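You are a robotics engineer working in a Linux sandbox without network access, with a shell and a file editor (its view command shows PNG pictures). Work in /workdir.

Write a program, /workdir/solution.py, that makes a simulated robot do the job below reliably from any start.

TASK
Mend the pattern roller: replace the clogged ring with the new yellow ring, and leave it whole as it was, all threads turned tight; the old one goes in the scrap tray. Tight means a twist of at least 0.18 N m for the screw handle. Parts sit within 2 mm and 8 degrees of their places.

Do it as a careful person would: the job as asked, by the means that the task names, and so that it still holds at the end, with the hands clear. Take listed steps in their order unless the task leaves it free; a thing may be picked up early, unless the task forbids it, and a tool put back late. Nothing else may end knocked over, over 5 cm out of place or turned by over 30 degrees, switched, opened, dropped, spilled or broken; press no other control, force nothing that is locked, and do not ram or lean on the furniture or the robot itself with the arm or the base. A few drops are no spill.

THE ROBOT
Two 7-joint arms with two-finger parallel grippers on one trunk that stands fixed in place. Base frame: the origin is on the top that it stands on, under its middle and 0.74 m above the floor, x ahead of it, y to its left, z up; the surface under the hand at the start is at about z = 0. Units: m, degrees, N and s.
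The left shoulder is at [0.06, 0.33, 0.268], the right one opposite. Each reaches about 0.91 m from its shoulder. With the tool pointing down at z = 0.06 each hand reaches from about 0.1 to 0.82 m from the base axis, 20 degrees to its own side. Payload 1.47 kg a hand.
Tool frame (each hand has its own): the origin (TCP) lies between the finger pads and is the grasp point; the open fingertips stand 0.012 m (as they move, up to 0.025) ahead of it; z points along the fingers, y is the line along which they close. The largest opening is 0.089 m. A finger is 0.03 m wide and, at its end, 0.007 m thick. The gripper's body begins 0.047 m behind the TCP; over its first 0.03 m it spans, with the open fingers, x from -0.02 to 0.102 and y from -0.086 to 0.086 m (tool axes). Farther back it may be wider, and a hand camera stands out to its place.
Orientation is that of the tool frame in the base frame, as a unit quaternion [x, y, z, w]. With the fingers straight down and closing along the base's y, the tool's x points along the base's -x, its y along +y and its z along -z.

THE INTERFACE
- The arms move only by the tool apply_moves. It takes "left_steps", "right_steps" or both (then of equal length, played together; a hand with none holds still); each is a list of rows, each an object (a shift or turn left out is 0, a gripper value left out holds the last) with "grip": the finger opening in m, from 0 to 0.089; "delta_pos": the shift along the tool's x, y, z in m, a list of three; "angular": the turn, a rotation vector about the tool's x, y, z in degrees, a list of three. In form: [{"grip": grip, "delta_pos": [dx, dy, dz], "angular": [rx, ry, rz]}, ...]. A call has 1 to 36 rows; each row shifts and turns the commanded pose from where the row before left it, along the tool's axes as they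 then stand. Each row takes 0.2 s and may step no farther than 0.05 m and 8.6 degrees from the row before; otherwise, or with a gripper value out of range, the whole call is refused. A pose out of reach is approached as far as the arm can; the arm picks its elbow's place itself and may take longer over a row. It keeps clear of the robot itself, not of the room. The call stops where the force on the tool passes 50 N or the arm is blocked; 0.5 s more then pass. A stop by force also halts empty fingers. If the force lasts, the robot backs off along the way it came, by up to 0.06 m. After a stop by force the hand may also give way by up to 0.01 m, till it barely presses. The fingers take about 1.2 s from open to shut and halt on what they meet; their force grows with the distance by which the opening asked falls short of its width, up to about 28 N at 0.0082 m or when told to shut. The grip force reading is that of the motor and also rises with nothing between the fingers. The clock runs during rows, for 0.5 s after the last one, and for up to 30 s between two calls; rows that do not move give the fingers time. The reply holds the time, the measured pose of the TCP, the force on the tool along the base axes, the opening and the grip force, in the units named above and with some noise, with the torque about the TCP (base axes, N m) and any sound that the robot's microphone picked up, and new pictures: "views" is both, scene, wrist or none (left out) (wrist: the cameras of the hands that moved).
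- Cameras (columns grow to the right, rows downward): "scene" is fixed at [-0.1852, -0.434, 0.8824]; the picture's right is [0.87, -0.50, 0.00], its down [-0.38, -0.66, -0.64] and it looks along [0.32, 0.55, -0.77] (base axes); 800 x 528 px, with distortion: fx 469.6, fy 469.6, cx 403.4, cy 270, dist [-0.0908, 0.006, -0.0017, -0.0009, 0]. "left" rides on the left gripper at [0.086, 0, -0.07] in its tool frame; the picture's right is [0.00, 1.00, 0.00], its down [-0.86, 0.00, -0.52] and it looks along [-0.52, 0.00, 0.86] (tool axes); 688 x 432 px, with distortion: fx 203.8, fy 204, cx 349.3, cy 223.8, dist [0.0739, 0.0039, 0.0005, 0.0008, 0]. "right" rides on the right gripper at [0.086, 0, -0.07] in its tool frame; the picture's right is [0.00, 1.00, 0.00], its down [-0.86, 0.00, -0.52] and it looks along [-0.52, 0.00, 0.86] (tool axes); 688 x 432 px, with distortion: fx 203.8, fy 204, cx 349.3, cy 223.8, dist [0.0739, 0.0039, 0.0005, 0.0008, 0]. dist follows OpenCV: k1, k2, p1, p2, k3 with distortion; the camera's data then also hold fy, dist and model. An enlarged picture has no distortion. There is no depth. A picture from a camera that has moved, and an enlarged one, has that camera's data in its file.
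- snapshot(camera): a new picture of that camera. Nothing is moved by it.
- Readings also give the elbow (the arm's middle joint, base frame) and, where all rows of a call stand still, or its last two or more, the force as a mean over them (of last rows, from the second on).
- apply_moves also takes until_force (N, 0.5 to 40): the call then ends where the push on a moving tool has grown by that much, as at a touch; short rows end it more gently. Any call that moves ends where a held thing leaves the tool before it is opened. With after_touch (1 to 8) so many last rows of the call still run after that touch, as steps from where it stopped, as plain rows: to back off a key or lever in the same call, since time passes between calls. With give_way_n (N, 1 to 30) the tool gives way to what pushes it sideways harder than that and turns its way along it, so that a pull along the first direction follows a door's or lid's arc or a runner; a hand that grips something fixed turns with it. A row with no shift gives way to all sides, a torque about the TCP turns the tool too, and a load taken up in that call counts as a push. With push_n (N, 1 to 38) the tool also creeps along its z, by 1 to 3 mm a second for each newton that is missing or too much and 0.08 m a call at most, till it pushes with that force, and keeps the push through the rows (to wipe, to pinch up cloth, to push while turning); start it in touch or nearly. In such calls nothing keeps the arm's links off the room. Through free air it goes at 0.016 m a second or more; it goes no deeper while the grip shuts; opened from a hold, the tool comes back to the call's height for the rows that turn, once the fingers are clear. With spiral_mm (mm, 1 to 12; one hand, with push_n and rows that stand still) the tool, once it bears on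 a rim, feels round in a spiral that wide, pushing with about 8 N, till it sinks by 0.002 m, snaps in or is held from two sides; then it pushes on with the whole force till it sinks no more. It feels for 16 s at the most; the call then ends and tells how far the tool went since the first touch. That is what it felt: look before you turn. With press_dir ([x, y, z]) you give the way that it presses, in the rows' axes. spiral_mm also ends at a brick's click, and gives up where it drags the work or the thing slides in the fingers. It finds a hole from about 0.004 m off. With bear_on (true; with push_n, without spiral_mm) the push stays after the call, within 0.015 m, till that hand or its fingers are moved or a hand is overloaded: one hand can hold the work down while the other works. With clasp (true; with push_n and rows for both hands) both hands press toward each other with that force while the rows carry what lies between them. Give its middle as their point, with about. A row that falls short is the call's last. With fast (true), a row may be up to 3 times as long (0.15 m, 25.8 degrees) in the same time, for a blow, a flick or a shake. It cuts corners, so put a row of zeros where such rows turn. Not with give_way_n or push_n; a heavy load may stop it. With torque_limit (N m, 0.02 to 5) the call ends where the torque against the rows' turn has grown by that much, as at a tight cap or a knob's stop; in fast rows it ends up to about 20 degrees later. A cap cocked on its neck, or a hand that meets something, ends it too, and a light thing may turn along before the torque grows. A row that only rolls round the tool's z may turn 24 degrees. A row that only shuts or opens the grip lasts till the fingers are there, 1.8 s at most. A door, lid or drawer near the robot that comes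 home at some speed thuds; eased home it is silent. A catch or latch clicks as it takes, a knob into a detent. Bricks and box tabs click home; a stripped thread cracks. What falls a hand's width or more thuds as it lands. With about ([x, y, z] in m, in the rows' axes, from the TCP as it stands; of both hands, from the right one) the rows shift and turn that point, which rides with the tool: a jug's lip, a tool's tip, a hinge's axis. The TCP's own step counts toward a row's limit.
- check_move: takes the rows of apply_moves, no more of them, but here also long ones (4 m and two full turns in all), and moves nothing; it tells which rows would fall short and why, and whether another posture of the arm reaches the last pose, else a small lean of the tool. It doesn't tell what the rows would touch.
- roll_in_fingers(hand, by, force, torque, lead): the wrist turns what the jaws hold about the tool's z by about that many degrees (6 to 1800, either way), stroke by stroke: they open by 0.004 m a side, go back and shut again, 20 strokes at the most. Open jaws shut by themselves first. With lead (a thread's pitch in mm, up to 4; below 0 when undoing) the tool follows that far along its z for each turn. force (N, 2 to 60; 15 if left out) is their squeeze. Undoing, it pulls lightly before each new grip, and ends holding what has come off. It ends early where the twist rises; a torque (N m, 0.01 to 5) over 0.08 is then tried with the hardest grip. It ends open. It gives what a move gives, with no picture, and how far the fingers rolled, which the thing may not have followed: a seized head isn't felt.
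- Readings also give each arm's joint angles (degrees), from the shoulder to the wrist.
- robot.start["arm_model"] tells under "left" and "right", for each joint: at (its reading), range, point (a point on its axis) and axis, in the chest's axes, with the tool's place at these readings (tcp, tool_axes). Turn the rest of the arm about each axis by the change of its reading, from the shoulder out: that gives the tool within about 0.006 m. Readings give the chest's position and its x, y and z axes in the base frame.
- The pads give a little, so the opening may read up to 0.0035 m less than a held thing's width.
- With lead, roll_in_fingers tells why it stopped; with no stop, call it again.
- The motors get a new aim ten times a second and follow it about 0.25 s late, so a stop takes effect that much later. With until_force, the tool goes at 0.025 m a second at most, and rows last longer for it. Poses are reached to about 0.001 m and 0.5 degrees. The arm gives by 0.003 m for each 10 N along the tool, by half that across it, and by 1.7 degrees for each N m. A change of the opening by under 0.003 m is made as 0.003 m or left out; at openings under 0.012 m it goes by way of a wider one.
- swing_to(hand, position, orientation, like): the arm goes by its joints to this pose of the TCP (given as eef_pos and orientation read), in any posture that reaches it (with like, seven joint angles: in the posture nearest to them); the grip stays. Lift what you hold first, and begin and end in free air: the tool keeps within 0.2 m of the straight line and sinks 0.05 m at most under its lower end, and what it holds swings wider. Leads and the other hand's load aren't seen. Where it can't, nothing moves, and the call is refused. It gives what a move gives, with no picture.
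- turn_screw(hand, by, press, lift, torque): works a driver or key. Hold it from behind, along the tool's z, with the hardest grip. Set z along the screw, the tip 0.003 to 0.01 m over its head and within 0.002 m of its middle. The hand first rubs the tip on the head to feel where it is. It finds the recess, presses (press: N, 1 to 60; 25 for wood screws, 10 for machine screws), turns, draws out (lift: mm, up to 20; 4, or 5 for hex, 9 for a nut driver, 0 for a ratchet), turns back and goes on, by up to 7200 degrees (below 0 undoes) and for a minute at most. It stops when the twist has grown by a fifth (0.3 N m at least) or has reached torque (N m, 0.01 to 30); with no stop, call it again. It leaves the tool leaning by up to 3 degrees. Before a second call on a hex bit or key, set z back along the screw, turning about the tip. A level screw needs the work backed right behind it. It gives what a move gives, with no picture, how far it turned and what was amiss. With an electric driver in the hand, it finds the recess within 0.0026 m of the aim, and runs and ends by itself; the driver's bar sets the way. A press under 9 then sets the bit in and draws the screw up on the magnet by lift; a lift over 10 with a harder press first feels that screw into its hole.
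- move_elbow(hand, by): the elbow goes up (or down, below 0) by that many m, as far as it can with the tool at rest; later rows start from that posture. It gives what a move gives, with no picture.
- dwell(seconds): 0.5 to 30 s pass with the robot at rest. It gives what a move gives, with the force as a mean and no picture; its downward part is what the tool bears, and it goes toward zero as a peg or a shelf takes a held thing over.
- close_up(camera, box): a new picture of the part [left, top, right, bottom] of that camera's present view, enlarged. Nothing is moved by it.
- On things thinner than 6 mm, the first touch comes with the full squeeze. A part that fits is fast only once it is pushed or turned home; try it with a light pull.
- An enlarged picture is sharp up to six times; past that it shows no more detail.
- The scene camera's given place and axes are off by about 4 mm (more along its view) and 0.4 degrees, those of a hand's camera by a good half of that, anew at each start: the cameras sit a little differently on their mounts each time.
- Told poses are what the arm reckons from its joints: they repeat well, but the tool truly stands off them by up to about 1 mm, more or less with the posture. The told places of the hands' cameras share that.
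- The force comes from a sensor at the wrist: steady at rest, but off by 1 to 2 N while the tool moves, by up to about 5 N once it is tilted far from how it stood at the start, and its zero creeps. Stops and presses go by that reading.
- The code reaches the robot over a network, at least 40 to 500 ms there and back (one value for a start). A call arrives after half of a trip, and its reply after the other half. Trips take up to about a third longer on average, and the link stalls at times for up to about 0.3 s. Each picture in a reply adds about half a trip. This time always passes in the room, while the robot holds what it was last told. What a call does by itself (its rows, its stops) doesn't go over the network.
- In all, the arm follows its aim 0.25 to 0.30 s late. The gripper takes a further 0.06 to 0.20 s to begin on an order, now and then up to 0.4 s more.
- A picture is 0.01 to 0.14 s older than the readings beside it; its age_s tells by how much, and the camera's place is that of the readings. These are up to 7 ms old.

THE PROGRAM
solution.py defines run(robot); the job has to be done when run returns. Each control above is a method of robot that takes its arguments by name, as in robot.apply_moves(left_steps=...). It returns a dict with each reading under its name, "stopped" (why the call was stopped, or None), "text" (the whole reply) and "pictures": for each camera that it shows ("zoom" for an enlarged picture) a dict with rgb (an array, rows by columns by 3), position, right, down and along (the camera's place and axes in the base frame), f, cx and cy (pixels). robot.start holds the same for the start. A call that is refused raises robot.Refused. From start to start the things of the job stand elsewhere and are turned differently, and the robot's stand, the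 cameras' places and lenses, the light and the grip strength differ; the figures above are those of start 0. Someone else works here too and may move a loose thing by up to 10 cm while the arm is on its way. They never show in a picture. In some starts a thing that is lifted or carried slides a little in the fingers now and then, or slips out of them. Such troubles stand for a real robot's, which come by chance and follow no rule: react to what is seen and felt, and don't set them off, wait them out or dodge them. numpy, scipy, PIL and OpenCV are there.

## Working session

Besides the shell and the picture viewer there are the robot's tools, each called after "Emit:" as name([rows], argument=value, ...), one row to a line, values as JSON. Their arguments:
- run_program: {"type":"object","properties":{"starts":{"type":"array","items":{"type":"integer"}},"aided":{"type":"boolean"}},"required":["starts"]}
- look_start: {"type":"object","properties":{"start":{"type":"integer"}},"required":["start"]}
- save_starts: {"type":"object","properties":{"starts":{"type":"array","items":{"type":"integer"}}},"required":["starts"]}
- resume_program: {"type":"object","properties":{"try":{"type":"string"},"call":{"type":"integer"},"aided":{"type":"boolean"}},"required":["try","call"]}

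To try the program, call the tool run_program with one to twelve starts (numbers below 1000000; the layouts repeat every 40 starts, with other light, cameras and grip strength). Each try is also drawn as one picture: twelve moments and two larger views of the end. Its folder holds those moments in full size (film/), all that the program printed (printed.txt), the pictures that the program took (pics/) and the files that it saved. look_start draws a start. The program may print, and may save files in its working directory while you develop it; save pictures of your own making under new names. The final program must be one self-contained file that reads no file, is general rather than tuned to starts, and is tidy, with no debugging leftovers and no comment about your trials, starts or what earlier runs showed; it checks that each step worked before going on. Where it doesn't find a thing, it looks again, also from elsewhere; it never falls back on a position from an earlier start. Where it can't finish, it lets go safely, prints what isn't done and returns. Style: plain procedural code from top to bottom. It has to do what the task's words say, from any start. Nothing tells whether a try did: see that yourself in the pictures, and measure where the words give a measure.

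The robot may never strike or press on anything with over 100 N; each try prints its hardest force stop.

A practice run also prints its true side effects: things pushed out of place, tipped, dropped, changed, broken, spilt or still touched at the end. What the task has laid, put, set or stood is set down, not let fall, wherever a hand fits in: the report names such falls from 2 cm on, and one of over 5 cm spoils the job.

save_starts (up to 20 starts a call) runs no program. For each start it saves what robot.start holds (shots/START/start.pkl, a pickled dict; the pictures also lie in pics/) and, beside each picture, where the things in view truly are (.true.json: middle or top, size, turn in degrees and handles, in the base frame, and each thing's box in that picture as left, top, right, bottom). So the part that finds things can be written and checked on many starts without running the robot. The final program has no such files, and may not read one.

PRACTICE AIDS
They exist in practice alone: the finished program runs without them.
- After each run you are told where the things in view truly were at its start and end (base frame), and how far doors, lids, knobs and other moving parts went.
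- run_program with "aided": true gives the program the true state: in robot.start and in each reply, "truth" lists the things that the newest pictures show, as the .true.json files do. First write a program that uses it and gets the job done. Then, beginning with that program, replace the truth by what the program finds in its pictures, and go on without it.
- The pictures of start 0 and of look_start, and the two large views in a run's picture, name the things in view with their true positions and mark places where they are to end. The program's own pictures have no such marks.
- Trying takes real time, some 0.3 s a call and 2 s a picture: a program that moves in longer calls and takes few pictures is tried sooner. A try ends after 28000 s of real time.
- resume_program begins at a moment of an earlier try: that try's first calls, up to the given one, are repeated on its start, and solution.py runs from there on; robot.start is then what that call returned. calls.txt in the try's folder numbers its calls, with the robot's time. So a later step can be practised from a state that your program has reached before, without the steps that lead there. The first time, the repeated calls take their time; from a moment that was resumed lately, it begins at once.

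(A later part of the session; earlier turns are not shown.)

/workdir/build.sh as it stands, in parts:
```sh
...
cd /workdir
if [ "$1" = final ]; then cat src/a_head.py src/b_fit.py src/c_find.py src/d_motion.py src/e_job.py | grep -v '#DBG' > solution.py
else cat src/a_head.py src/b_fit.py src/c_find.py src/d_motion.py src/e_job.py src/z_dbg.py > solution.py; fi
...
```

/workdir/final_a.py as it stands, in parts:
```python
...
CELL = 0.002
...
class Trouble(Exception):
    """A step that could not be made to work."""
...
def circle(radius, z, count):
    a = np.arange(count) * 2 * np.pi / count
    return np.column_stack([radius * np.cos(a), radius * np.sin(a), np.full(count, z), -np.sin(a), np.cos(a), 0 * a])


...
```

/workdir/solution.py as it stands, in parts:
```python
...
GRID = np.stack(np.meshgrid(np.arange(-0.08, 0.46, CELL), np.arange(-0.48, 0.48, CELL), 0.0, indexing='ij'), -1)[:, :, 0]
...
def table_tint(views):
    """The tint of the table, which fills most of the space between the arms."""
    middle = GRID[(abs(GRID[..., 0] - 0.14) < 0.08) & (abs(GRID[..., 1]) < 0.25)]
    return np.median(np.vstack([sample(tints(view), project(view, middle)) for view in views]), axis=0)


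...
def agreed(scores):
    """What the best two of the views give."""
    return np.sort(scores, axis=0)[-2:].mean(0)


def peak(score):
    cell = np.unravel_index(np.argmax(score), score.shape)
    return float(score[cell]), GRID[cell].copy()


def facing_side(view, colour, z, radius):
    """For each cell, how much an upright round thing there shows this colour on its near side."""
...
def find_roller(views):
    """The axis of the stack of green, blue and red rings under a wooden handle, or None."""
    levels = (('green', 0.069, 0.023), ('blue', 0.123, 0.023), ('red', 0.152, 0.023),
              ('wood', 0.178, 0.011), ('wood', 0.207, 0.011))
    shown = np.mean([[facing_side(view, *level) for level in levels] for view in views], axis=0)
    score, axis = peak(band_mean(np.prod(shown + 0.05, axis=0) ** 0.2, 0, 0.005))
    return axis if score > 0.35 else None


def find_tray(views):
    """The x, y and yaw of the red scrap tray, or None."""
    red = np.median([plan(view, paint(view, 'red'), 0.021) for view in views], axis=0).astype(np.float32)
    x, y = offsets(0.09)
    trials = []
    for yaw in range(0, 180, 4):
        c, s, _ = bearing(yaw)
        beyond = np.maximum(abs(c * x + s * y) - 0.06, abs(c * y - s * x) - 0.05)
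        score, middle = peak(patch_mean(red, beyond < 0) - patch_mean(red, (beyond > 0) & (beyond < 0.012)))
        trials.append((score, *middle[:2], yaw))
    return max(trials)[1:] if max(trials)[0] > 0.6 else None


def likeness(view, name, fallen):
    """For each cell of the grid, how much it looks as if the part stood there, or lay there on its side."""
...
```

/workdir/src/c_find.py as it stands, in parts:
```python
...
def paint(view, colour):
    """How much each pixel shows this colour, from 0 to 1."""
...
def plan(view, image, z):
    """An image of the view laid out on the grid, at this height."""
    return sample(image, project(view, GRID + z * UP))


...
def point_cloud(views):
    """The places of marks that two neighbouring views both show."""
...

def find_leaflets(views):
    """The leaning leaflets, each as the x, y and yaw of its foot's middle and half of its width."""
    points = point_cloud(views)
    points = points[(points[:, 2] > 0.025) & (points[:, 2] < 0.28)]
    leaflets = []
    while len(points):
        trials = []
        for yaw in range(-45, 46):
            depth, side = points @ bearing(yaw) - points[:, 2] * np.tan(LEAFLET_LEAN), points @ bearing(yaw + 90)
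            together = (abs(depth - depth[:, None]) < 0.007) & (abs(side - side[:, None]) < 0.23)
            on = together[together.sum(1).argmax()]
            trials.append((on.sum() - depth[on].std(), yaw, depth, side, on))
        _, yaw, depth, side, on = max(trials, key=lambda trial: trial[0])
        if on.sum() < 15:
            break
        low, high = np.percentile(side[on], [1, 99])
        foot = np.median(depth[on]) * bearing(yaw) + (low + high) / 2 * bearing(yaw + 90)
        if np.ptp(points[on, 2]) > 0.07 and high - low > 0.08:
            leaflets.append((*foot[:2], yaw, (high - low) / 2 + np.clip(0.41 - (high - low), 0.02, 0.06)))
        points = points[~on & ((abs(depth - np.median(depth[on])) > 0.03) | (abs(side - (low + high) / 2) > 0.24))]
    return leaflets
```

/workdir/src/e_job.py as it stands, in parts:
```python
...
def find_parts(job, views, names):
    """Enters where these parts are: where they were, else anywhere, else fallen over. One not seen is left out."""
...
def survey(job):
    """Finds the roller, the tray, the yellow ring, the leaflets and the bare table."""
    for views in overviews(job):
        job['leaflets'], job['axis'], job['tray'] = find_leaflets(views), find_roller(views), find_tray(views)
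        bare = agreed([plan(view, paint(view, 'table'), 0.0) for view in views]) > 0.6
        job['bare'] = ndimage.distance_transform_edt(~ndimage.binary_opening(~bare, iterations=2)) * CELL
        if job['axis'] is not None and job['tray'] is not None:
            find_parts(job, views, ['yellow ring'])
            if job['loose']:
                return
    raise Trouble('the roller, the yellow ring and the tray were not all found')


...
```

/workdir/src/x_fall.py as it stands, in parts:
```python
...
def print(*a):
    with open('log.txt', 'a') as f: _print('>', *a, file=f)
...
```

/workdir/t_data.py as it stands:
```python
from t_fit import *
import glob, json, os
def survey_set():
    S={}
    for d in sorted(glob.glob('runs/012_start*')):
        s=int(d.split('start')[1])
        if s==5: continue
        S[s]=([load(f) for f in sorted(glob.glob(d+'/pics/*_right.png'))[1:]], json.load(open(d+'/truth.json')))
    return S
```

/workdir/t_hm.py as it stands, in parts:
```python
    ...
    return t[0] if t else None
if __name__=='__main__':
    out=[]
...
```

Emit:
run_program(starts=[40,41,42,43,44,45,46,47,48,49,50,51])

```text
start 40: the program ran to its end; ended at 893 s after 499 calls; force stops 0; side effects: none; picture: runs/037_start40/film.png
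truly, at the start (base frame, m): green ring middle [0.13, 0.14, 0.071], turned -90.0 degrees; yellow ring middle [0.201, -0.027, 0.009], turned -165.0 degrees; blue ring middle [0.13, 0.14, 0.125], turned -90.0 degrees; red ring middle [0.13, 0.14, 0.152], turned -90.0 degrees; screw handle middle [0.13, 0.14, 0.188], turned -90.0 degrees; clogged ring middle [0.13, 0.14, 0.098], turned -90.0 degrees; scrap top [0.08, -0.16, 0.004], turned -90.0 degrees; pattern roller leaflet middle [0.396, 0.269, 0.133], turned -71.0 degrees; roller spindle middle [0.13, 0.14, 0.091], turned -90.0 degrees
truly, at the end (base frame, m): green ring middle [0.13, 0.14, 0.071], turned -93.0 degrees; yellow ring middle [0.13, 0.141, 0.098], turned 165.0 degrees; blue ring middle [0.129, 0.14, 0.125], turned -93.0 degrees; red ring middle [0.13, 0.14, 0.152], turned -94.0 degrees; screw handle middle [0.13, 0.14, 0.188], turned 8.0 degrees; clogged ring middle [0.077, -0.161, 0.013], turned -18.0 degrees; scrap top [0.08, -0.16, 0.004], turned -90.0 degrees; roller spindle middle [0.13, 0.14, 0.091], turned -93.0 degrees; pattern roller leaflet middle [0.396, 0.269, 0.133], turned -71.0 degrees; oblong tile middle [0.15, 0.77, 0.006], turned -55.0 degrees; round tile middle [0.07, 0.77, 0.006], turned -90.0 degrees; arched tile middle [0.15, 0.7, 0.006], turned -110.0 degrees; jumbo hangtag middle [0.125, 0.92, 0.017], turned -90.0 degrees; square tile middle [0.07, 0.7, 0.006], turned -65.0 degrees; triangular tile middle [0.152, 0.631, 0.006], turned -70.0 degrees; oval tile middle [0.07, 0.63, 0.006], turned -120.0 degrees
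The handle took 6.2 turns and a twist of 0.33 N m.
The roller is mended: the yellow ring is in, the handle is tight, the clogged ring is in the tray.

start 41: the program ran to its end; ended at 825 s after 521 calls; force stops 0; side effects: none; picture: runs/037_start41/film.png
truly, at the start (base frame, m): green ring middle [0.13, 0.14, 0.071], turned -90.0 degrees; yellow ring middle [0.232, 0.086, 0.009], turned 98.0 degrees; blue ring middle [0.13, 0.14, 0.125], turned -90.0 degrees; spacer middle [0.13, 0.14, 0.138], turned -90.0 degrees; red ring middle [0.13, 0.14, 0.152], turned -90.0 degrees; screw handle middle [0.13, 0.14, 0.188], turned -90.0 degrees; clogged ring middle [0.13, 0.14, 0.098], turned -90.0 degrees; scrap top [0.08, -0.16, 0.004], turned -90.0 degrees; pattern roller leaflet middle [0.415, 0.185, 0.133], turned -102.0 degrees; roller spindle middle [0.13, 0.14, 0.091], turned -90.0 degrees
truly, at the end (base frame, m): green ring middle [0.13, 0.14, 0.071], turned -93.0 degrees; yellow ring middle [0.13, 0.141, 0.098], turned 128.0 degrees; blue ring middle [0.13, 0.14, 0.125], turned -93.0 degrees; spacer middle [0.13, 0.14, 0.138], turned -92.0 degrees; red ring middle [0.13, 0.14, 0.152], turned -93.0 degrees; screw handle middle [0.13, 0.14, 0.188], turned -13.0 degrees; clogged ring middle [0.079, -0.156, 0.013], turned -17.0 degrees; scrap top [0.08, -0.16, 0.004], turned -90.0 degrees; roller spindle middle [0.13, 0.14, 0.091], turned -93.0 degrees; pattern roller leaflet middle [0.415, 0.185, 0.133], turned -102.0 degrees; oblong tile middle [0.15, 0.77, 0.006], turned -55.0 degrees; round tile middle [0.07, 0.77, 0.006], turned -90.0 degrees; jumbo hangtag middle [0.125, 0.92, 0.017], turned -90.0 degrees; square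 tile middle [0.07, 0.7, 0.006], turned -65.0 degrees; triangular tile middle [0.152, 0.631, 0.006], turned -70.0 degrees; oval tile middle [0.07, 0.63, 0.006], turned -120.0 degrees
The handle took 6.1 turns and a twist of 0.37 N m.
The roller is mended: the yellow ring is in, the handle is tight, the clogged ring is in the tray.

start 42: the program ran to its end; ended at 920 s after 495 calls; force stops 0; side effects: none; picture: runs/037_start42/film.png
truly, at the start (base frame, m): green ring middle [0.18, 0.04, 0.071], turned -90.0 degrees; yellow ring middle [0.249, 0.124, 0.009], turned -46.0 degrees; blue ring middle [0.18, 0.04, 0.125], turned -90.0 degrees; red ring middle [0.18, 0.04, 0.152], turned -90.0 degrees; screw handle middle [0.18, 0.04, 0.188], turned -90.0 degrees; clogged ring middle [0.18, 0.04, 0.098], turned -90.0 degrees; scrap top [0.271, -0.12, 0.004], turned 113.0 degrees; pattern roller leaflet middle [0.49, -0.043, 0.133], turned -93.0 degrees; scrap tray middle [0.271, -0.12, 0.011], turned 113.0 degrees
truly, at the end (base frame, m): green ring middle [0.18, 0.04, 0.071], turned -93.0 degrees; yellow ring middle [0.18, 0.04, 0.098], turned 12.0 degrees; blue ring middle [0.18, 0.041, 0.125], turned -92.0 degrees; red ring middle [0.18, 0.041, 0.152], turned -93.0 degrees; screw handle middle [0.18, 0.04, 0.188], turned 9.0 degrees; clogged ring middle [0.269, -0.121, 0.013], turned -78.0 degrees; scrap top [0.271, -0.12, 0.004], turned 113.0 degrees; jumbo hangtag middle [0.175, 0.82, 0.017], turned -90.0 degrees; round tile middle [0.12, 0.67, 0.006], turned -90.0 degrees; oblong tile middle [0.2, 0.67, 0.006], turned -55.0 degrees; scrap tray middle [0.271, -0.12, 0.011], turned 113.0 degrees; square tile middle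 [0.12, 0.6, 0.006], turned -65.0 degrees; pattern roller leaflet middle [0.49, -0.043, 0.133], turned -93.0 degrees; arched tile middle [0.2, 0.6, 0.006], turned -110.0 degrees
The handle took 6.1 turns and a twist of 0.33 N m.
The roller is mended: the yellow ring is in, the handle is tight, the clogged ring is in the tray.

start 43: the program ran to its end; ended at 880 s after 492 calls; force stops 0; side effects: none; picture: runs/037_start43/film.png
truly, at the start (base frame, m): green ring middle [0.08, 0.09, 0.071], turned -90.0 degrees; yellow ring middle [0.149, -0.03, 0.009], turned -128.0 degrees; blue ring middle [0.08, 0.09, 0.125], turned -90.0 degrees; spacer middle [0.08, 0.09, 0.138], turned -90.0 degrees; red ring middle [0.08, 0.09, 0.152], turned -90.0 degrees; screw handle middle [0.08, 0.09, 0.188], turned -90.0 degrees; clogged ring middle [0.08, 0.09, 0.098], turned -90.0 degrees; scrap top [0.081, -0.144, 0.004], turned 99.0 degrees; pattern roller leaflet middle [0.321, 0.026, 0.133], turned -83.0 degrees; roller spindle middle [0.08, 0.09, 0.091], turned -90.0 degrees
truly, at the end (base frame, m): green ring middle [0.08, 0.09, 0.071], turned -93.0 degrees; yellow ring middle [0.08, 0.09, 0.098], turned -76.0 degrees; blue ring middle [0.08, 0.09, 0.125], turned -88.0 degrees; red ring middle [0.08, 0.091, 0.152], turned -89.0 degrees; screw handle middle [0.08, 0.09, 0.188], turned 34.0 degrees; clogged ring middle [0.083, -0.145, 0.013], turned 37.0 degrees; scrap top [0.081, -0.144, 0.004], turned 99.0 degrees; roller spindle middle [0.08, 0.09, 0.091], turned -93.0 degrees; pattern roller leaflet middle [0.321, 0.026, 0.133], turned -83.0 degrees; jumbo hangtag middle [0.075, 0.87, 0.017], turned -90.0 degrees; oblong tile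 middle [0.1, 0.72, 0.006], turned -55.0 degrees; hangtag leaflet middle [0.389, 0.87, 0.133], turned -90.0 degrees; round tile middle [0.02, 0.72, 0.006], turned -90.0 degrees; arched tile middle [0.1, 0.65, 0.006], turned -110.0 degrees; scrap tray middle [0.081, -0.144, 0.011], turned 99.0 degrees; square tile middle [0.02, 0.65, 0.006], turned -65.0 degrees
The handle took 6.1 turns and a twist of 0.36 N m.
The roller is mended: the yellow ring is in, the handle is tight, the clogged ring is in the tray.

start 44: the program ran to its end; ended at 812 s after 492 calls; force stops 0; side effects: none; picture: runs/037_start44/film.png
truly, at the start (base frame, m): green ring middle [0.18, 0.14, 0.071], turned -90.0 degrees; yellow ring middle [0.245, 0.065, 0.009], turned 161.0 degrees; blue ring middle [0.18, 0.14, 0.125], turned -90.0 degrees; red ring middle [0.18, 0.14, 0.152], turned -90.0 degrees; screw handle middle [0.18, 0.14, 0.188], turned -90.0 degrees; clogged ring middle [0.18, 0.14, 0.098], turned -90.0 degrees; scrap top [0.249, -0.068, 0.004], turned -75.0 degrees; pattern roller leaflet middle [0.467, 0.192, 0.133], turned -81.0 degrees; scrap tray middle [0.249, -0.068, 0.011], turned -75.0 degrees; roller spindle middle [0.18, 0.14, 0.091], turned -90.0 degrees
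truly, at the end (base frame, m): green ring middle [0.18, 0.14, 0.071], turned -93.0 degrees; yellow ring middle [0.18, 0.139, 0.098], turned 148.0 degrees; blue ring middle [0.18, 0.14, 0.125], turned -94.0 degrees; red ring middle [0.18, 0.14, 0.152], turned -95.0 degrees; screw handle middle [0.18, 0.14, 0.188], turned 2.0 degrees; clogged ring middle [0.243, -0.071, 0.013], turned -78.0 degrees; scrap top [0.249, -0.068, 0.004], turned -75.0 degrees; roller spindle middle [0.18, 0.14, 0.091], turned -93.0 degrees; scrap tray middle [0.249, -0.068, 0.011], turned -75.0 degrees; round tile middle [0.12, 0.77, 0.006], turned -90.0 degrees; pattern roller leaflet middle [0.467, 0.192, 0.133], turned -81.0 degrees; square tile middle [0.12, 0.7, 0.006], turned -65.0 degrees; arched tile middle [0.2, 0.7, 0.006], turned -110.0 degrees; jumbo hangtag middle [0.175, 0.92, 0.017], turned -90.0 degrees; triangular tile middle [0.202, 0.631, 0.006], turned -70.0 degrees
The handle took 6.2 turns and a twist of 0.32 N m.
The roller is mended: the yellow ring is in, the handle is tight, the clogged ring is in the tray.

start 45: the program ran to its end; ended at 892 s after 515 calls; force stops 0; side effects: none; picture: runs/037_start45/film.png
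truly, at the start (base frame, m): green ring middle [0.07, -0.14, 0.071], turned 90.0 degrees; yellow ring middle [0.15, -0.034, 0.009], turned -21.0 degrees; blue ring middle [0.07, -0.14, 0.125], turned 90.0 degrees; red ring middle [0.07, -0.14, 0.152], turned 90.0 degrees; screw handle middle [0.07, -0.14, 0.188], turned 90.0 degrees; clogged ring middle [0.07, -0.14, 0.098], turned 90.0 degrees; scrap top [0.12, 0.16, 0.004], turned 90.0 degrees; oval tile middle [0.13, -0.63, 0.006], turned 60.0 degrees
truly, at the end (base frame, m): green ring middle [0.07, -0.14, 0.071], turned 86.0 degrees; yellow ring middle [0.07, -0.14, 0.098], turned -1.0 degrees; blue ring middle [0.069, -0.14, 0.125], turned 87.0 degrees; red ring middle [0.07, -0.139, 0.152], turned 91.0 degrees; screw handle middle [0.07, -0.14, 0.188], turned 98.0 degrees; clogged ring middle [0.116, 0.157, 0.013], turned 31.0 degrees; scrap top [0.12, 0.16, 0.004], turned 90.0 degrees; round tile middle [0.13, -0.77, 0.006], turned 90.0 degrees; oblong tile middle [0.05, -0.77, 0.006], turned 125.0 degrees; square tile middle [0.13, -0.7, 0.006], turned 115.0 degrees; jumbo hangtag middle [0.075, -0.92, 0.017], turned 90.0 degrees; arched tile middle [0.05, -0.7, 0.006], turned 70.0 degrees; oval tile middle [0.13, -0.63, 0.006], turned 60.0 degrees; triangular tile middle [0.048, -0.631, 0.006], turned 110.0 degrees; scrap tray middle [0.12, 0.16, 0.011], turned 90.0 degrees
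The handle took 6.1 turns and a twist of 0.32 N m.
The roller is mended: the yellow ring is in, the handle is tight, the clogged ring is in the tray.

start 46: the program ran to its end; ended at 876 s after 503 calls; force stops 0; side effects: none; picture: runs/037_start46/film.png
truly, at the start (base frame, m): green ring middle [0.13, 0.14, 0.071], turned -90.0 degrees; yellow ring middle [0.015, 0.148, 0.009], turned 92.0 degrees; blue ring middle [0.13, 0.14, 0.125], turned -90.0 degrees; red ring middle [0.13, 0.14, 0.152], turned -90.0 degrees; screw handle middle [0.13, 0.14, 0.188], turned -90.0 degrees; clogged ring middle [0.13, 0.14, 0.098], turned -90.0 degrees; scrap top [0.08, -0.16, 0.004], turned -90.0 degrees; pattern roller leaflet middle [0.428, 0.185, 0.133], turned -84.0 degrees; roller spindle middle [0.13, 0.14, 0.091], turned -90.0 degrees
truly, at the end (base frame, m): green ring middle [0.13, 0.14, 0.071], turned -93.0 degrees; yellow ring middle [0.131, 0.14, 0.098], turned 99.0 degrees; blue ring middle [0.13, 0.141, 0.125], turned -92.0 degrees; red ring middle [0.13, 0.141, 0.152], turned -93.0 degrees; screw handle middle [0.13, 0.14, 0.188], turned 37.0 degrees; clogged ring middle [0.078, -0.152, 0.013], turned -18.0 degrees; scrap top [0.08, -0.16, 0.004], turned -90.0 degrees; roller spindle middle [0.13, 0.14, 0.091], turned -93.0 degrees; pattern roller leaflet middle [0.428, 0.185, 0.133], turned -84.0 degrees; oblong tile middle [0.15, 0.77, 0.006], turned -55.0 degrees; round tile middle [0.07, 0.77, 0.006], turned -90.0 degrees; arched tile middle [0.15, 0.7, 0.006], turned -110.0 degrees; jumbo hangtag middle [0.125, 0.92, 0.017], turned -90.0 degrees; square tile middle [0.07, 0.7, 0.006], turned -65.0 degrees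; triangular tile middle [0.152, 0.631, 0.006], turned -70.0 degrees; oval tile middle [0.07, 0.63, 0.006], turned -120.0 degrees
The handle took 6.1 turns and a twist of 0.32 N m.
The roller is mended: the yellow ring is in, the handle is tight, the clogged ring is in the tray.

start 47: the program ran to its end; ended at 792 s after 489 calls; force stops 0; side effects: none; picture: runs/037_start47/film.png
truly, at the start (base frame, m): green ring middle [0.13, 0.14, 0.071], turned -90.0 degrees; yellow ring middle [0.184, -0.102, 0.009], turned -138.0 degrees; blue ring middle [0.13, 0.14, 0.125], turned -90.0 degrees; red ring middle [0.13, 0.14, 0.152], turned -90.0 degrees; screw handle middle [0.13, 0.14, 0.188], turned -90.0 degrees; clogged ring middle [0.13, 0.14, 0.098], turned -90.0 degrees; scrap top [0.08, -0.16, 0.004], turned -90.0 degrees; pattern roller leaflet middle [0.424, 0.135, 0.133], turned -83.0 degrees
truly, at the end (base frame, m): green ring middle [0.13, 0.14, 0.071], turned -93.0 degrees; yellow ring middle [0.129, 0.14, 0.098], turned -165.0 degrees; blue ring middle [0.129, 0.14, 0.125], turned -81.0 degrees; red ring middle [0.13, 0.14, 0.152], turned -83.0 degrees; screw handle middle [0.13, 0.14, 0.188], turned 13.0 degrees; clogged ring middle [0.075, -0.157, 0.013], turned -17.0 degrees; scrap top [0.08, -0.16, 0.004], turned -90.0 degrees; pattern roller leaflet middle [0.424, 0.135, 0.133], turned -83.0 degrees; oblong tile middle [0.15, 0.77, 0.006], turned -55.0 degrees; round tile middle [0.07, 0.77, 0.006], turned -90.0 degrees; arched tile middle [0.15, 0.7, 0.006], turned -110.0 degrees; jumbo hangtag middle [0.125, 0.92, 0.017], turned -90.0 degrees; square tile middle [0.07, 0.7, 0.006], turned -65.0 degrees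; triangular tile middle [0.152, 0.631, 0.006], turned -70.0 degrees; oval tile middle [0.07, 0.63, 0.006], turned -120.0 degrees; scrap tray middle [0.08, -0.16, 0.011], turned -90.0 degrees
The handle took 6.1 turns and a twist of 0.39 N m.
The roller is mended: the yellow ring is in, the handle is tight, the clogged ring is in the tray.

start 48: the program ran to its end; ended at 844 s after 510 calls; force stops 0; side effects: none; picture: runs/037_start48/film.png
truly, at the start (base frame, m): green ring middle [0.13, 0.14, 0.071], turned -90.0 degrees; yellow ring middle [0.221, 0.148, 0.009], turned 21.0 degrees; blue ring middle [0.13, 0.14, 0.125], turned -90.0 degrees; red ring middle [0.13, 0.14, 0.152], turned -90.0 degrees; screw handle middle [0.13, 0.14, 0.188], turned -90.0 degrees; clogged ring middle [0.13, 0.14, 0.098], turned -90.0 degrees; scrap top [0.08, -0.16, 0.004], turned -90.0 degrees; pattern roller leaflet middle [0.411, 0.228, 0.133], turned -97.0 degrees; triangular tile middle [0.152, 0.631, 0.006], turned -70.0 degrees; roller spindle middle [0.13, 0.14, 0.091], turned -90.0 degrees; arched tile middle [0.15, 0.7, 0.006], turned -110.0 degrees
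truly, at the end (base frame, m): green ring middle [0.13, 0.14, 0.071], turned -93.0 degrees; yellow ring middle [0.13, 0.14, 0.098], turned 37.0 degrees; blue ring middle [0.13, 0.14, 0.125], turned -93.0 degrees; red ring middle [0.13, 0.14, 0.152], turned -94.0 degrees; screw handle middle [0.13, 0.14, 0.188], turned 2.0 degrees; clogged ring middle [0.079, -0.157, 0.013], turned -18.0 degrees; scrap top [0.08, -0.16, 0.004], turned -90.0 degrees; roller spindle middle [0.13, 0.14, 0.091], turned -93.0 degrees; pattern roller leaflet middle [0.411, 0.228, 0.133], turned -97.0 degrees; oblong tile middle [0.15, 0.77, 0.006], turned -55.0 degrees; round tile middle [0.07, 0.77, 0.006], turned -90.0 degrees; arched tile middle [0.15, 0.7, 0.006], turned -110.0 degrees; jumbo hangtag middle [0.125, 0.92, 0.017], turned -90.0 degrees; square tile middle [0.07, 0.7, 0.006], turned -65.0 degrees; triangular tile middle [0.152, 0.631, 0.006], turned -70.0 degrees; oval tile middle [0.07, 0.63, 0.006], turned -120.0 degrees
The handle took 6.2 turns and a twist of 0.35 N m.
The roller is mended: the yellow ring is in, the handle is tight, the clogged ring is in the tray.

start 49: the program ran to its end; ended at 1052 s after 536 calls; force stops 0; side effects: none; picture: runs/037_start49/film.png
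truly, at the start (base frame, m): green ring middle [0.13, 0.14, 0.071], turned -90.0 degrees; spacer middle [0.13, 0.14, 0.084], turned -90.0 degrees; yellow ring middle [0.089, 0.014, 0.009], turned -5.0 degrees; spacer middle [0.13, 0.14, 0.111], turned -90.0 degrees; blue ring middle [0.13, 0.14, 0.125], turned -90.0 degrees; spacer middle [0.13, 0.14, 0.138], turned -90.0 degrees; red ring middle [0.13, 0.14, 0.152], turned -90.0 degrees; screw handle middle [0.13, 0.14, 0.188], turned -90.0 degrees; clogged ring middle [0.13, 0.14, 0.098], turned -90.0 degrees; scrap top [0.08, -0.16, 0.004], turned -90.0 degrees; pattern roller leaflet middle [0.381, 0.123, 0.133], turned -95.0 degrees
truly, at the end (base frame, m): green ring middle [0.13, 0.14, 0.071], turned -93.0 degrees; spacer middle [0.13, 0.14, 0.084], turned -93.0 degrees; yellow ring middle [0.13, 0.14, 0.098], turned -55.0 degrees; spacer middle [0.13, 0.14, 0.111], turned -93.0 degrees; blue ring middle [0.13, 0.14, 0.125], turned -94.0 degrees; spacer middle [0.13, 0.141, 0.138], turned -110.0 degrees; red ring middle [0.13, 0.141, 0.152], turned -95.0 degrees; screw handle middle [0.13, 0.14, 0.188], turned -174.0 degrees; clogged ring middle [0.082, -0.155, 0.013], turned -3.0 degrees; scrap top [0.08, -0.16, 0.004], turned -90.0 degrees; pattern roller leaflet middle [0.381, 0.123, 0.133], turned -95.0 degrees; oblong tile middle [0.15, 0.77, 0.006], turned -55.0 degrees; round tile middle [0.07, 0.77, 0.006], turned -90.0 degrees; arched tile middle [0.15, 0.7, 0.006], turned -110.0 degrees; jumbo hangtag middle [0.125, 0.92, 0.017], turned -90.0 degrees; square tile middle [0.07, 0.7, 0.006], turned -65.0 degrees
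Looking again: the handle is no longer where it was
The handle took 6.2 turns and a twist of 0.34 N m.
The roller is mended: the yellow ring is in, the handle is tight, the clogged ring is in the tray.

start 50: the program ran to its end; ended at 993 s after 501 calls; force stops 0; side effects: none; picture: runs/037_start50/film.png
truly, at the start (base frame, m): green ring middle [0.08, 0.09, 0.071], turned -90.0 degrees; yellow ring middle [0.184, -0.015, 0.009], turned 117.0 degrees; blue ring middle [0.08, 0.09, 0.125], turned -90.0 degrees; red ring middle [0.08, 0.09, 0.152], turned -90.0 degrees; screw handle middle [0.08, 0.09, 0.188], turned -90.0 degrees; clogged ring middle [0.08, 0.09, 0.098], turned -90.0 degrees; scrap top [0.136, -0.119, 0.004], turned 180.0 degrees; pattern roller leaflet middle [0.378, 0.077, 0.133], turned -89.0 degrees
truly, at the end (base frame, m): green ring middle [0.08, 0.09, 0.071], turned -93.0 degrees; yellow ring middle [0.08, 0.091, 0.098], turned 105.0 degrees; blue ring middle [0.08, 0.09, 0.125], turned -93.0 degrees; red ring middle [0.08, 0.09, 0.152], turned -94.0 degrees; screw handle middle [0.08, 0.09, 0.188], turned 5.0 degrees; clogged ring middle [0.133, -0.119, 0.013], turned -50.0 degrees; scrap top [0.136, -0.119, 0.004], turned 180.0 degrees; pattern roller leaflet middle [0.378, 0.077, 0.133], turned -89.0 degrees; jumbo hangtag middle [0.075, 0.87, 0.017], turned -90.0 degrees; oblong tile middle [0.1, 0.72, 0.006], turned -55.0 degrees; hangtag leaflet middle [0.389, 0.87, 0.133], turned -90.0 degrees; scrap tray middle [0.136, -0.119, 0.011], turned 180.0 degrees; round tile middle [0.02, 0.72, 0.006], turned -90.0 degrees; arched tile middle [0.1, 0.65, 0.006], turned -110.0 degrees; square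 tile middle [0.02, 0.65, 0.006], turned -65.0 degrees; triangular tile middle [0.102, 0.581, 0.006], turned -70.0 degrees
The handle took 6.2 turns and a twist of 0.39 N m.
The roller is mended: the yellow ring is in, the handle is tight, the clogged ring is in the tray.

start 51: the program ran to its end; ended at 934 s after 574 calls; force stops 0; side effects: none; picture: runs/037_start51/film.png
truly, at the start (base frame, m): green ring middle [0.18, 0.14, 0.071], turned -90.0 degrees; yellow ring middle [0.188, -0.025, 0.009], turned 36.0 degrees; blue ring middle [0.18, 0.14, 0.125], turned -90.0 degrees; red ring middle [0.18, 0.14, 0.152], turned -90.0 degrees; screw handle middle [0.18, 0.14, 0.188], turned -90.0 degrees; clogged ring middle [0.18, 0.14, 0.098], turned -90.0 degrees; scrap top [0.13, -0.16, 0.004], turned -90.0 degrees; pattern roller leaflet middle [0.433, 0.232, 0.133], turned -72.0 degrees; triangular tile middle [0.202, 0.631, 0.006], turned -70.0 degrees; roller spindle middle [0.18, 0.14, 0.091], turned -90.0 degrees; arched tile middle [0.2, 0.7, 0.006], turned -110.0 degrees
truly, at the end (base frame, m): green ring middle [0.18, 0.14, 0.071], turned -93.0 degrees; yellow ring middle [0.18, 0.141, 0.098], turned 6.0 degrees; blue ring middle [0.18, 0.14, 0.125], turned -92.0 degrees; red ring middle [0.18, 0.14, 0.152], turned -95.0 degrees; screw handle middle [0.18, 0.14, 0.188], turned 5.0 degrees; clogged ring middle [0.128, -0.157, 0.013], turned -34.0 degrees; scrap top [0.13, -0.16, 0.004], turned -90.0 degrees; roller spindle middle [0.18, 0.14, 0.091], turned -93.0 degrees; pattern roller leaflet middle [0.433, 0.232, 0.133], turned -72.0 degrees; round tile middle [0.12, 0.77, 0.006], turned -90.0 degrees;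 square tile middle [0.12, 0.7, 0.006], turned -65.0 degrees; arched tile middle [0.2, 0.7, 0.006], turned -110.0 degrees; jumbo hangtag middle [0.175, 0.92, 0.017], turned -90.0 degrees; oval tile middle [0.12, 0.63, 0.006], turned -120.0 degrees; triangular tile middle [0.202, 0.631, 0.006], turned -70.0 degrees; scrap tray middle [0.13, -0.16, 0.011], turned -90.0 degrees
Looking again: the roller, the yellow ring and the tray were not all found
Looking again: the blue ring is no longer where it was
The handle took 6.2 turns and a twist of 0.34 N m.
The roller is mended: the yellow ring is in, the handle is tight, the clogged ring is in the tray.
```

View /workdir/runs/037_start51/film.png

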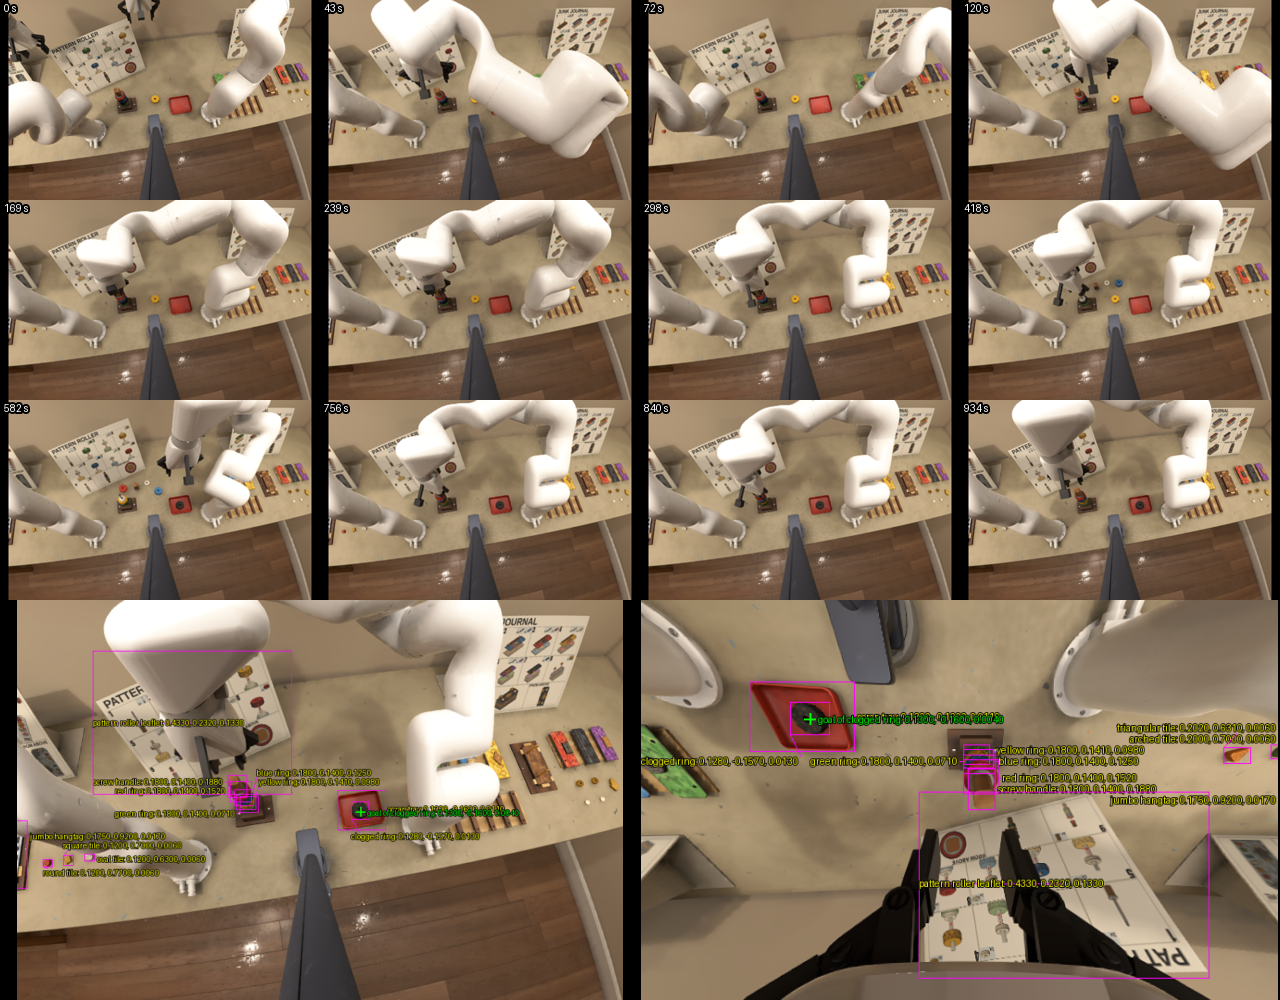

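```bash
cd /workdir; ls runs/037_start51/pics | head -40; cat t_sur.py | head -40; head -c 900 runs/037_start51/pics/$(ls runs/037_start51/pics | grep json | sed -n 4p)
```

```text
000_left.json
000_left.png
000_right.json
000_right.png
000_scene.json
000_scene.png
014_right.json
014_right.png
018_right.json
018_right.png
023_right.json
023_right.png
027_right.json
027_right.png
032_right.json
032_right.png
037_right.json
037_right.png
041_right.json
041_right.png
046_right.json
046_right.png
057_left.json
057_left.png
061_left.json
061_left.png
066_left.json
066_left.png
070_left.json
070_left.png
081_right.json
081_right.png
085_right.json
085_right.png
090_right.json
090_right.png
094_right.json
094_right.png
099_zoom.json
099_zoom.png
from t_data import *
np.set_printoptions(precision=3)
S=survey_set(); out=[]
for s,(views,T) in S.items():
    t=time.time()
    tab=table_tint(views)
    for v in views: v['table']=tab
    sc,ax=find_roller(views); st,tr=find_tray(views)
    sy,ye=peak(agreed([likeness(v,'yellow ring') for v in views]))
    t1=time.time()-t
    L=find_leaflets(views)
    l=T['pattern roller leaflet']; lf=np.array(l['centre'])-0.0965*bearing(l['yaw']+90)
    print(s,'roller',round(sc,2),ax[:2]-T['screw handle']['centre'][:2],'tray',round(st,2),np.array(tr)-[*T['scrap']['top'][:2],T['scrap']['yaw']%180],'Y',round(sy,2),ye[:2]-T['yellow ring']['centre'][:2],round(t1,1),round(time.time()-t,1))
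    print('    L',lf[:2],l['yaw']+90,[np.array(x) for x in L])
    bare=agreed([plan(v,paint(v,'table'),0) for v in views])
    im=np.median([plan(v,v['rgb'],0) for v in views],0).astype(np.uint8)
    im[bare<0.6]//=np.array([1,3,1],np.uint8)
    for x,y,yaw,h,n in L:
        a,b=[(np.array([x,y,0])+k*h*bearing(yaw+90)-GRID[0,0])/CELL for k in(-1,1)]
        cv2.line(im,(int(a[1]),int(a[0])),(int(b[1]),int(b[0])),(0,255,0),1)
    out.append(im[::-1,::-1])
out+=[out[0]*0]*(-len(out)%3)
Image.fromarray(np.vstack([np.hstack(out[i:i+3]) for i in range(0,len(out),3)])).save('/workdir/v/a.png')
{"position": [0.0795, -0.12, 0.4018], "right": [-0.0046, 1.0, -0.0026], "down": [0.857, 0.0053, 0.5152], "along": [0.5152, 0.0002, -0.857], "f": 203.8, "cx": 349.3, "cy": 223.8, "fy": 204.0, "dist": [0.0739, 0.0039, 0.0005, 0.0008, 0], "model": "radial", "age_s": 0.045}
```

```bash
cd /workdir; cat > t_sc.py <<'E'
import sys,glob,json,re
import numpy as np
from PIL import Image
src=open('/workdir/solution.py').read().replace("return axis if score > 0.35 else None","return score, axis").replace("return max(trials)[1:] if max(trials)[0] > 0.6 else None","return max(trials)")
exec(src)
np.set_printoptions(precision=3,suppress=True,linewidth=200)
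def load(f):
    j=json.load(open(f)); v={k:(np.array(x) if isinstance(x,list) else x) for k,x in j.items()}
    v['rgb']=np.array(Image.open(f[:-5]+'.png').convert('RGB')); return v
def views_of(d,n=4):
    fs=[f for f in sorted(glob.glob(d+'/pics/*_right.json')) if '/000_' not in f][:n]
    vs=[load(f) for f in fs]; t=table_tint(vs)
    for v in vs: v['table']=t
    return vs
LV=(('green', 0.069, 0.023), ('blue', 0.123, 0.023), ('red', 0.152, 0.023),('wood', 0.178, 0.011), ('wood', 0.207, 0.011))
if __name__=='__main__':
  for d in sorted(sum([glob.glob(a) for a in sys.argv[1:]],[])):
    vs=views_of(d); sc,ax=find_roller(vs); tr=find_tray(vs); sy,ye=peak(agreed([likeness(v,'yellow ring',False) for v in vs]))
    c=np.unravel_index(np.argmin(np.linalg.norm(GRID-ax,axis=-1)),GRID.shape[:2])
    lv=np.array([np.mean([facing_side(v,*l)[c] for v in vs]) for l in LV])
    print(d[5:],'roller',round(sc,2),ax[:2],lv.round(2),'tray',round(tr[0],2),'Y',round(sy,2),'tint',vs[0]['table'])
E
python t_sc.py 'runs/037_*'
```

```text
037_start40 roller 0.77 [0.13 0.14] [0.65 0.62 0.99 1.   1.  ] tray 0.92 Y 1.0 tint [ 0.137 -0.224  4.883]
037_start41 roller 0.76 [0.13  0.144] [0.57 0.58 0.96 1.   1.  ] tray 0.93 Y 1.0 tint [ 0.158 -0.264  4.806]
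037_start42 roller 0.78 [0.18  0.038] [0.7  0.64 0.86 1.   1.  ] tray 0.92 Y 1.0 tint [ 0.097 -0.214  5.09 ]
037_start43 roller 0.62 [0.082 0.09 ] [0.47 0.38 0.83 0.91 0.97] tray 0.94 Y 1.0 tint [ 0.128 -0.209  4.921]
037_start44 roller 0.85 [0.18 0.14] [0.73 0.65 0.96 1.   1.  ] tray 0.93 Y 1.0 tint [ 0.141 -0.251  4.883]
037_start45 roller 0.72 [ 0.07  -0.142] [0.63 0.62 1.   1.   0.74] tray 0.92 Y 1.0 tint [ 0.132 -0.25   4.929]
037_start46 roller 0.76 [0.128 0.144] [0.64 0.58 0.98 1.   1.  ] tray 0.93 Y 1.0 tint [ 0.142 -0.244  4.802]
037_start47 roller 0.76 [0.128 0.146] [0.55 0.54 0.89 0.98 0.95] tray 0.93 Y 1.0 tint [ 0.087 -0.174  4.736]
037_start48 roller 0.76 [0.134 0.14 ] [0.57 0.51 0.87 1.   1.  ] tray 0.92 Y 1.0 tint [ 0.12  -0.227  4.793]
037_start49 roller 0.77 [0.132 0.144] [0.65 0.63 0.97 1.   1.  ] tray 0.93 Y 0.98 tint [ 0.14  -0.269  4.77 ]
037_start50 roller 0.62 [0.078 0.092] [0.48 0.45 0.82 0.89 0.95] tray 0.98 Y 1.0 tint [ 0.141 -0.235  4.584]
037_start51 roller 0.86 [0.184 0.144] [0.84 0.71 0.98 1.   1.  ] tray 0.92 Y 1.0 tint [ 0.119 -0.229  4.806]
```

```bash
cd /workdir; cat > t_lf.py <<'E'
from t_sc import *
for d in sorted(sum([glob.glob(a) for a in sys.argv[1:]],[])):
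    vs=views_of(d); print(d[5:],[np.array(l) for l in find_leaflets(vs)])
E
python t_lf.py 'runs/037_*'; python - <<'E'
import sys; sys.path.insert(0,'/workdir')
from t_sc import *
vs=views_of('/workdir/runs/037_start51',8); print([np.array(l) for l in find_leaflets(vs)])
P=point_cloud(vs[:4]); P=P[(P[:,2]>0.025)&(P[:,2]<0.28)]
im=np.full((500,900,3),255,np.uint8)
for p in P: cv2.circle(im,(int(450-p[1]*700),int(450-p[0]*700)),2,(int(p[2]*900),0,255-int(p[2]*900)),-1)
Image.fromarray(np.vstack([im,cv2.resize(np.hstack([vs[0]['rgb'],vs[1]['rgb']]),(900,283))])).save('/workdir/v/a.png')
E
```

```text
037_start40 [array([ 0.303,  0.237, 19.   ,  0.216]), array([ 0.334, -0.598,  5.   ,  0.101])]
037_start41 [array([  0.316,   0.215, -12.   ,   0.219]), array([ 0.343, -0.595,  4.   ,  0.105])]
037_start42 [array([ 0.388, -0.027, -3.   ,  0.226])]
037_start43 [array([0.221, 0.029, 7.   , 0.23 ])]
037_start44 [array([0.364, 0.182, 9.   , 0.219]), array([ 0.389, -0.64 ,  1.   ,  0.142])]
037_start45 []
037_start46 [array([0.329, 0.185, 6.   , 0.219]), array([ 0.34 , -0.606,  4.   ,  0.116])]
037_start47 [array([0.322, 0.122, 9.   , 0.221]), array([ 0.358, -0.583,  3.   ,  0.138])]
037_start48 [array([ 0.316,  0.247, -8.   ,  0.217]), array([ 0.348, -0.61 , -2.   ,  0.124])]
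037_start49 [array([ 0.284,  0.136, -4.   ,  0.223])]
037_start50 [array([0.275, 0.083, 2.   , 0.221])]
037_start51 [array([ 0.343,  0.202, 17.   ,  0.221]), array([ 0.391, -0.624,  0.   ,  0.132]), array([ 0.085,  0.137, 28.   ,  0.23 ])]
[array([ 0.343,  0.202, 17.   ,  0.221]), array([ 0.39 , -0.623,  0.   ,  0.132]), array([ 0.084,  0.137, 28.   ,  0.23 ])]
```

View /workdir/v/a.png

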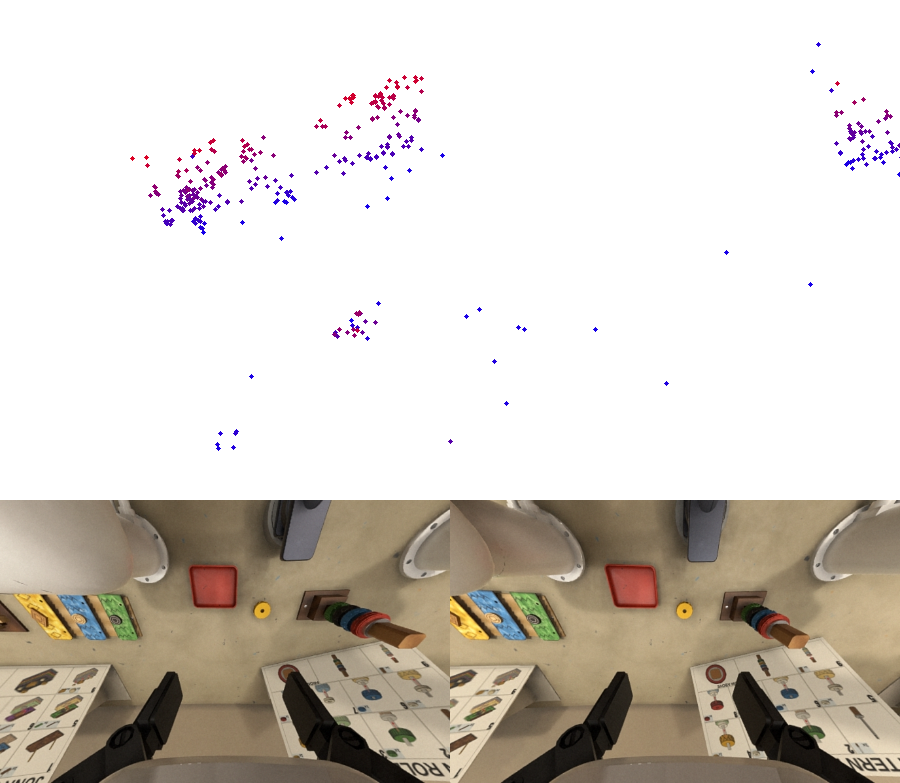

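```bash
cd /workdir; python - <<'E'
p='src/c_find.py'; s=open(p).read()
s=s.replace('''def find_leaflets(views):
    """The leaning leaflets, each as the x, y and yaw of its foot's middle and half of its width."""
    points = point_cloud(views)
    points = points[(points[:, 2] > 0.025) & (points[:, 2] < 0.28)]
''','''def find_leaflets(views, axis):
    """The leaning leaflets, each as the x, y and yaw of its foot's middle and half of its width."""
    points = point_cloud(views)
    on_roller = np.linalg.norm((points - axis)[:, :2], axis=1) < 0.06
    points = points[(points[:, 2] > 0.025) & (points[:, 2] < 0.28) & ~on_roller]
''')
open(p,'w').write(s)
p='src/e_job.py'; s=open(p).read()
old=s[s.index("        job['leaflets'], job['axis'], job['tray'] = find_leaflets"):s.index("    raise Trouble('the roller, the yellow ring and the tray")]
new='''        job['axis'], job['tray'] = find_roller(views), find_tray(views)
        if job['axis'] is None or job['tray'] is None:
            continue
        job['leaflets'] = find_leaflets(views, job['axis'])
        bare = agreed([plan(view, paint(view, 'table'), 0.0) for view in views]) > 0.6
        job['bare'] = ndimage.distance_transform_edt(~ndimage.binary_opening(~bare, iterations=2)) * CELL
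        find_parts(job, views, ['yellow ring'])
        if job['loose']:
            return
'''
s=s.replace(old,new); open(p,'w').write(s)
E
./build.sh final; cat > t_lf.py <<'E'
from t_sc import *
from multiprocessing import Pool
def one(d):
    try: vs=views_of(d)
    except Exception as e: return d,None
    if len(vs)<4: return d,None
    sc,ax=find_roller(vs); return d,(sc,ax,find_leaflets(vs,ax))
ds=sorted(sum([glob.glob(a) for a in sys.argv[1:]],[]))
n=0
for d,r in Pool(4).map(one,ds):
    if r is None: continue
    n+=1; sc,ax,L=r
    main=[l for l in L if abs(l[1])<0.4]
    if len(main)!=1 or sc<0.55 or not 0.2<main[0][3]<0.24: print(d[5:],round(sc,2),ax[:2],[np.array(l) for l in L])
print(n)
E
python t_lf.py 'runs/02[0-7]_*' 'runs/03[4-7]_*'
```

```text
1386 solution.py
026_start5 0.71 [ 0.066 -0.146] []
027_start5 0.71 [ 0.066 -0.146] []
034_start5 0.7 [ 0.066 -0.146] []
037_start45 0.72 [ 0.07  -0.142] []
71
```

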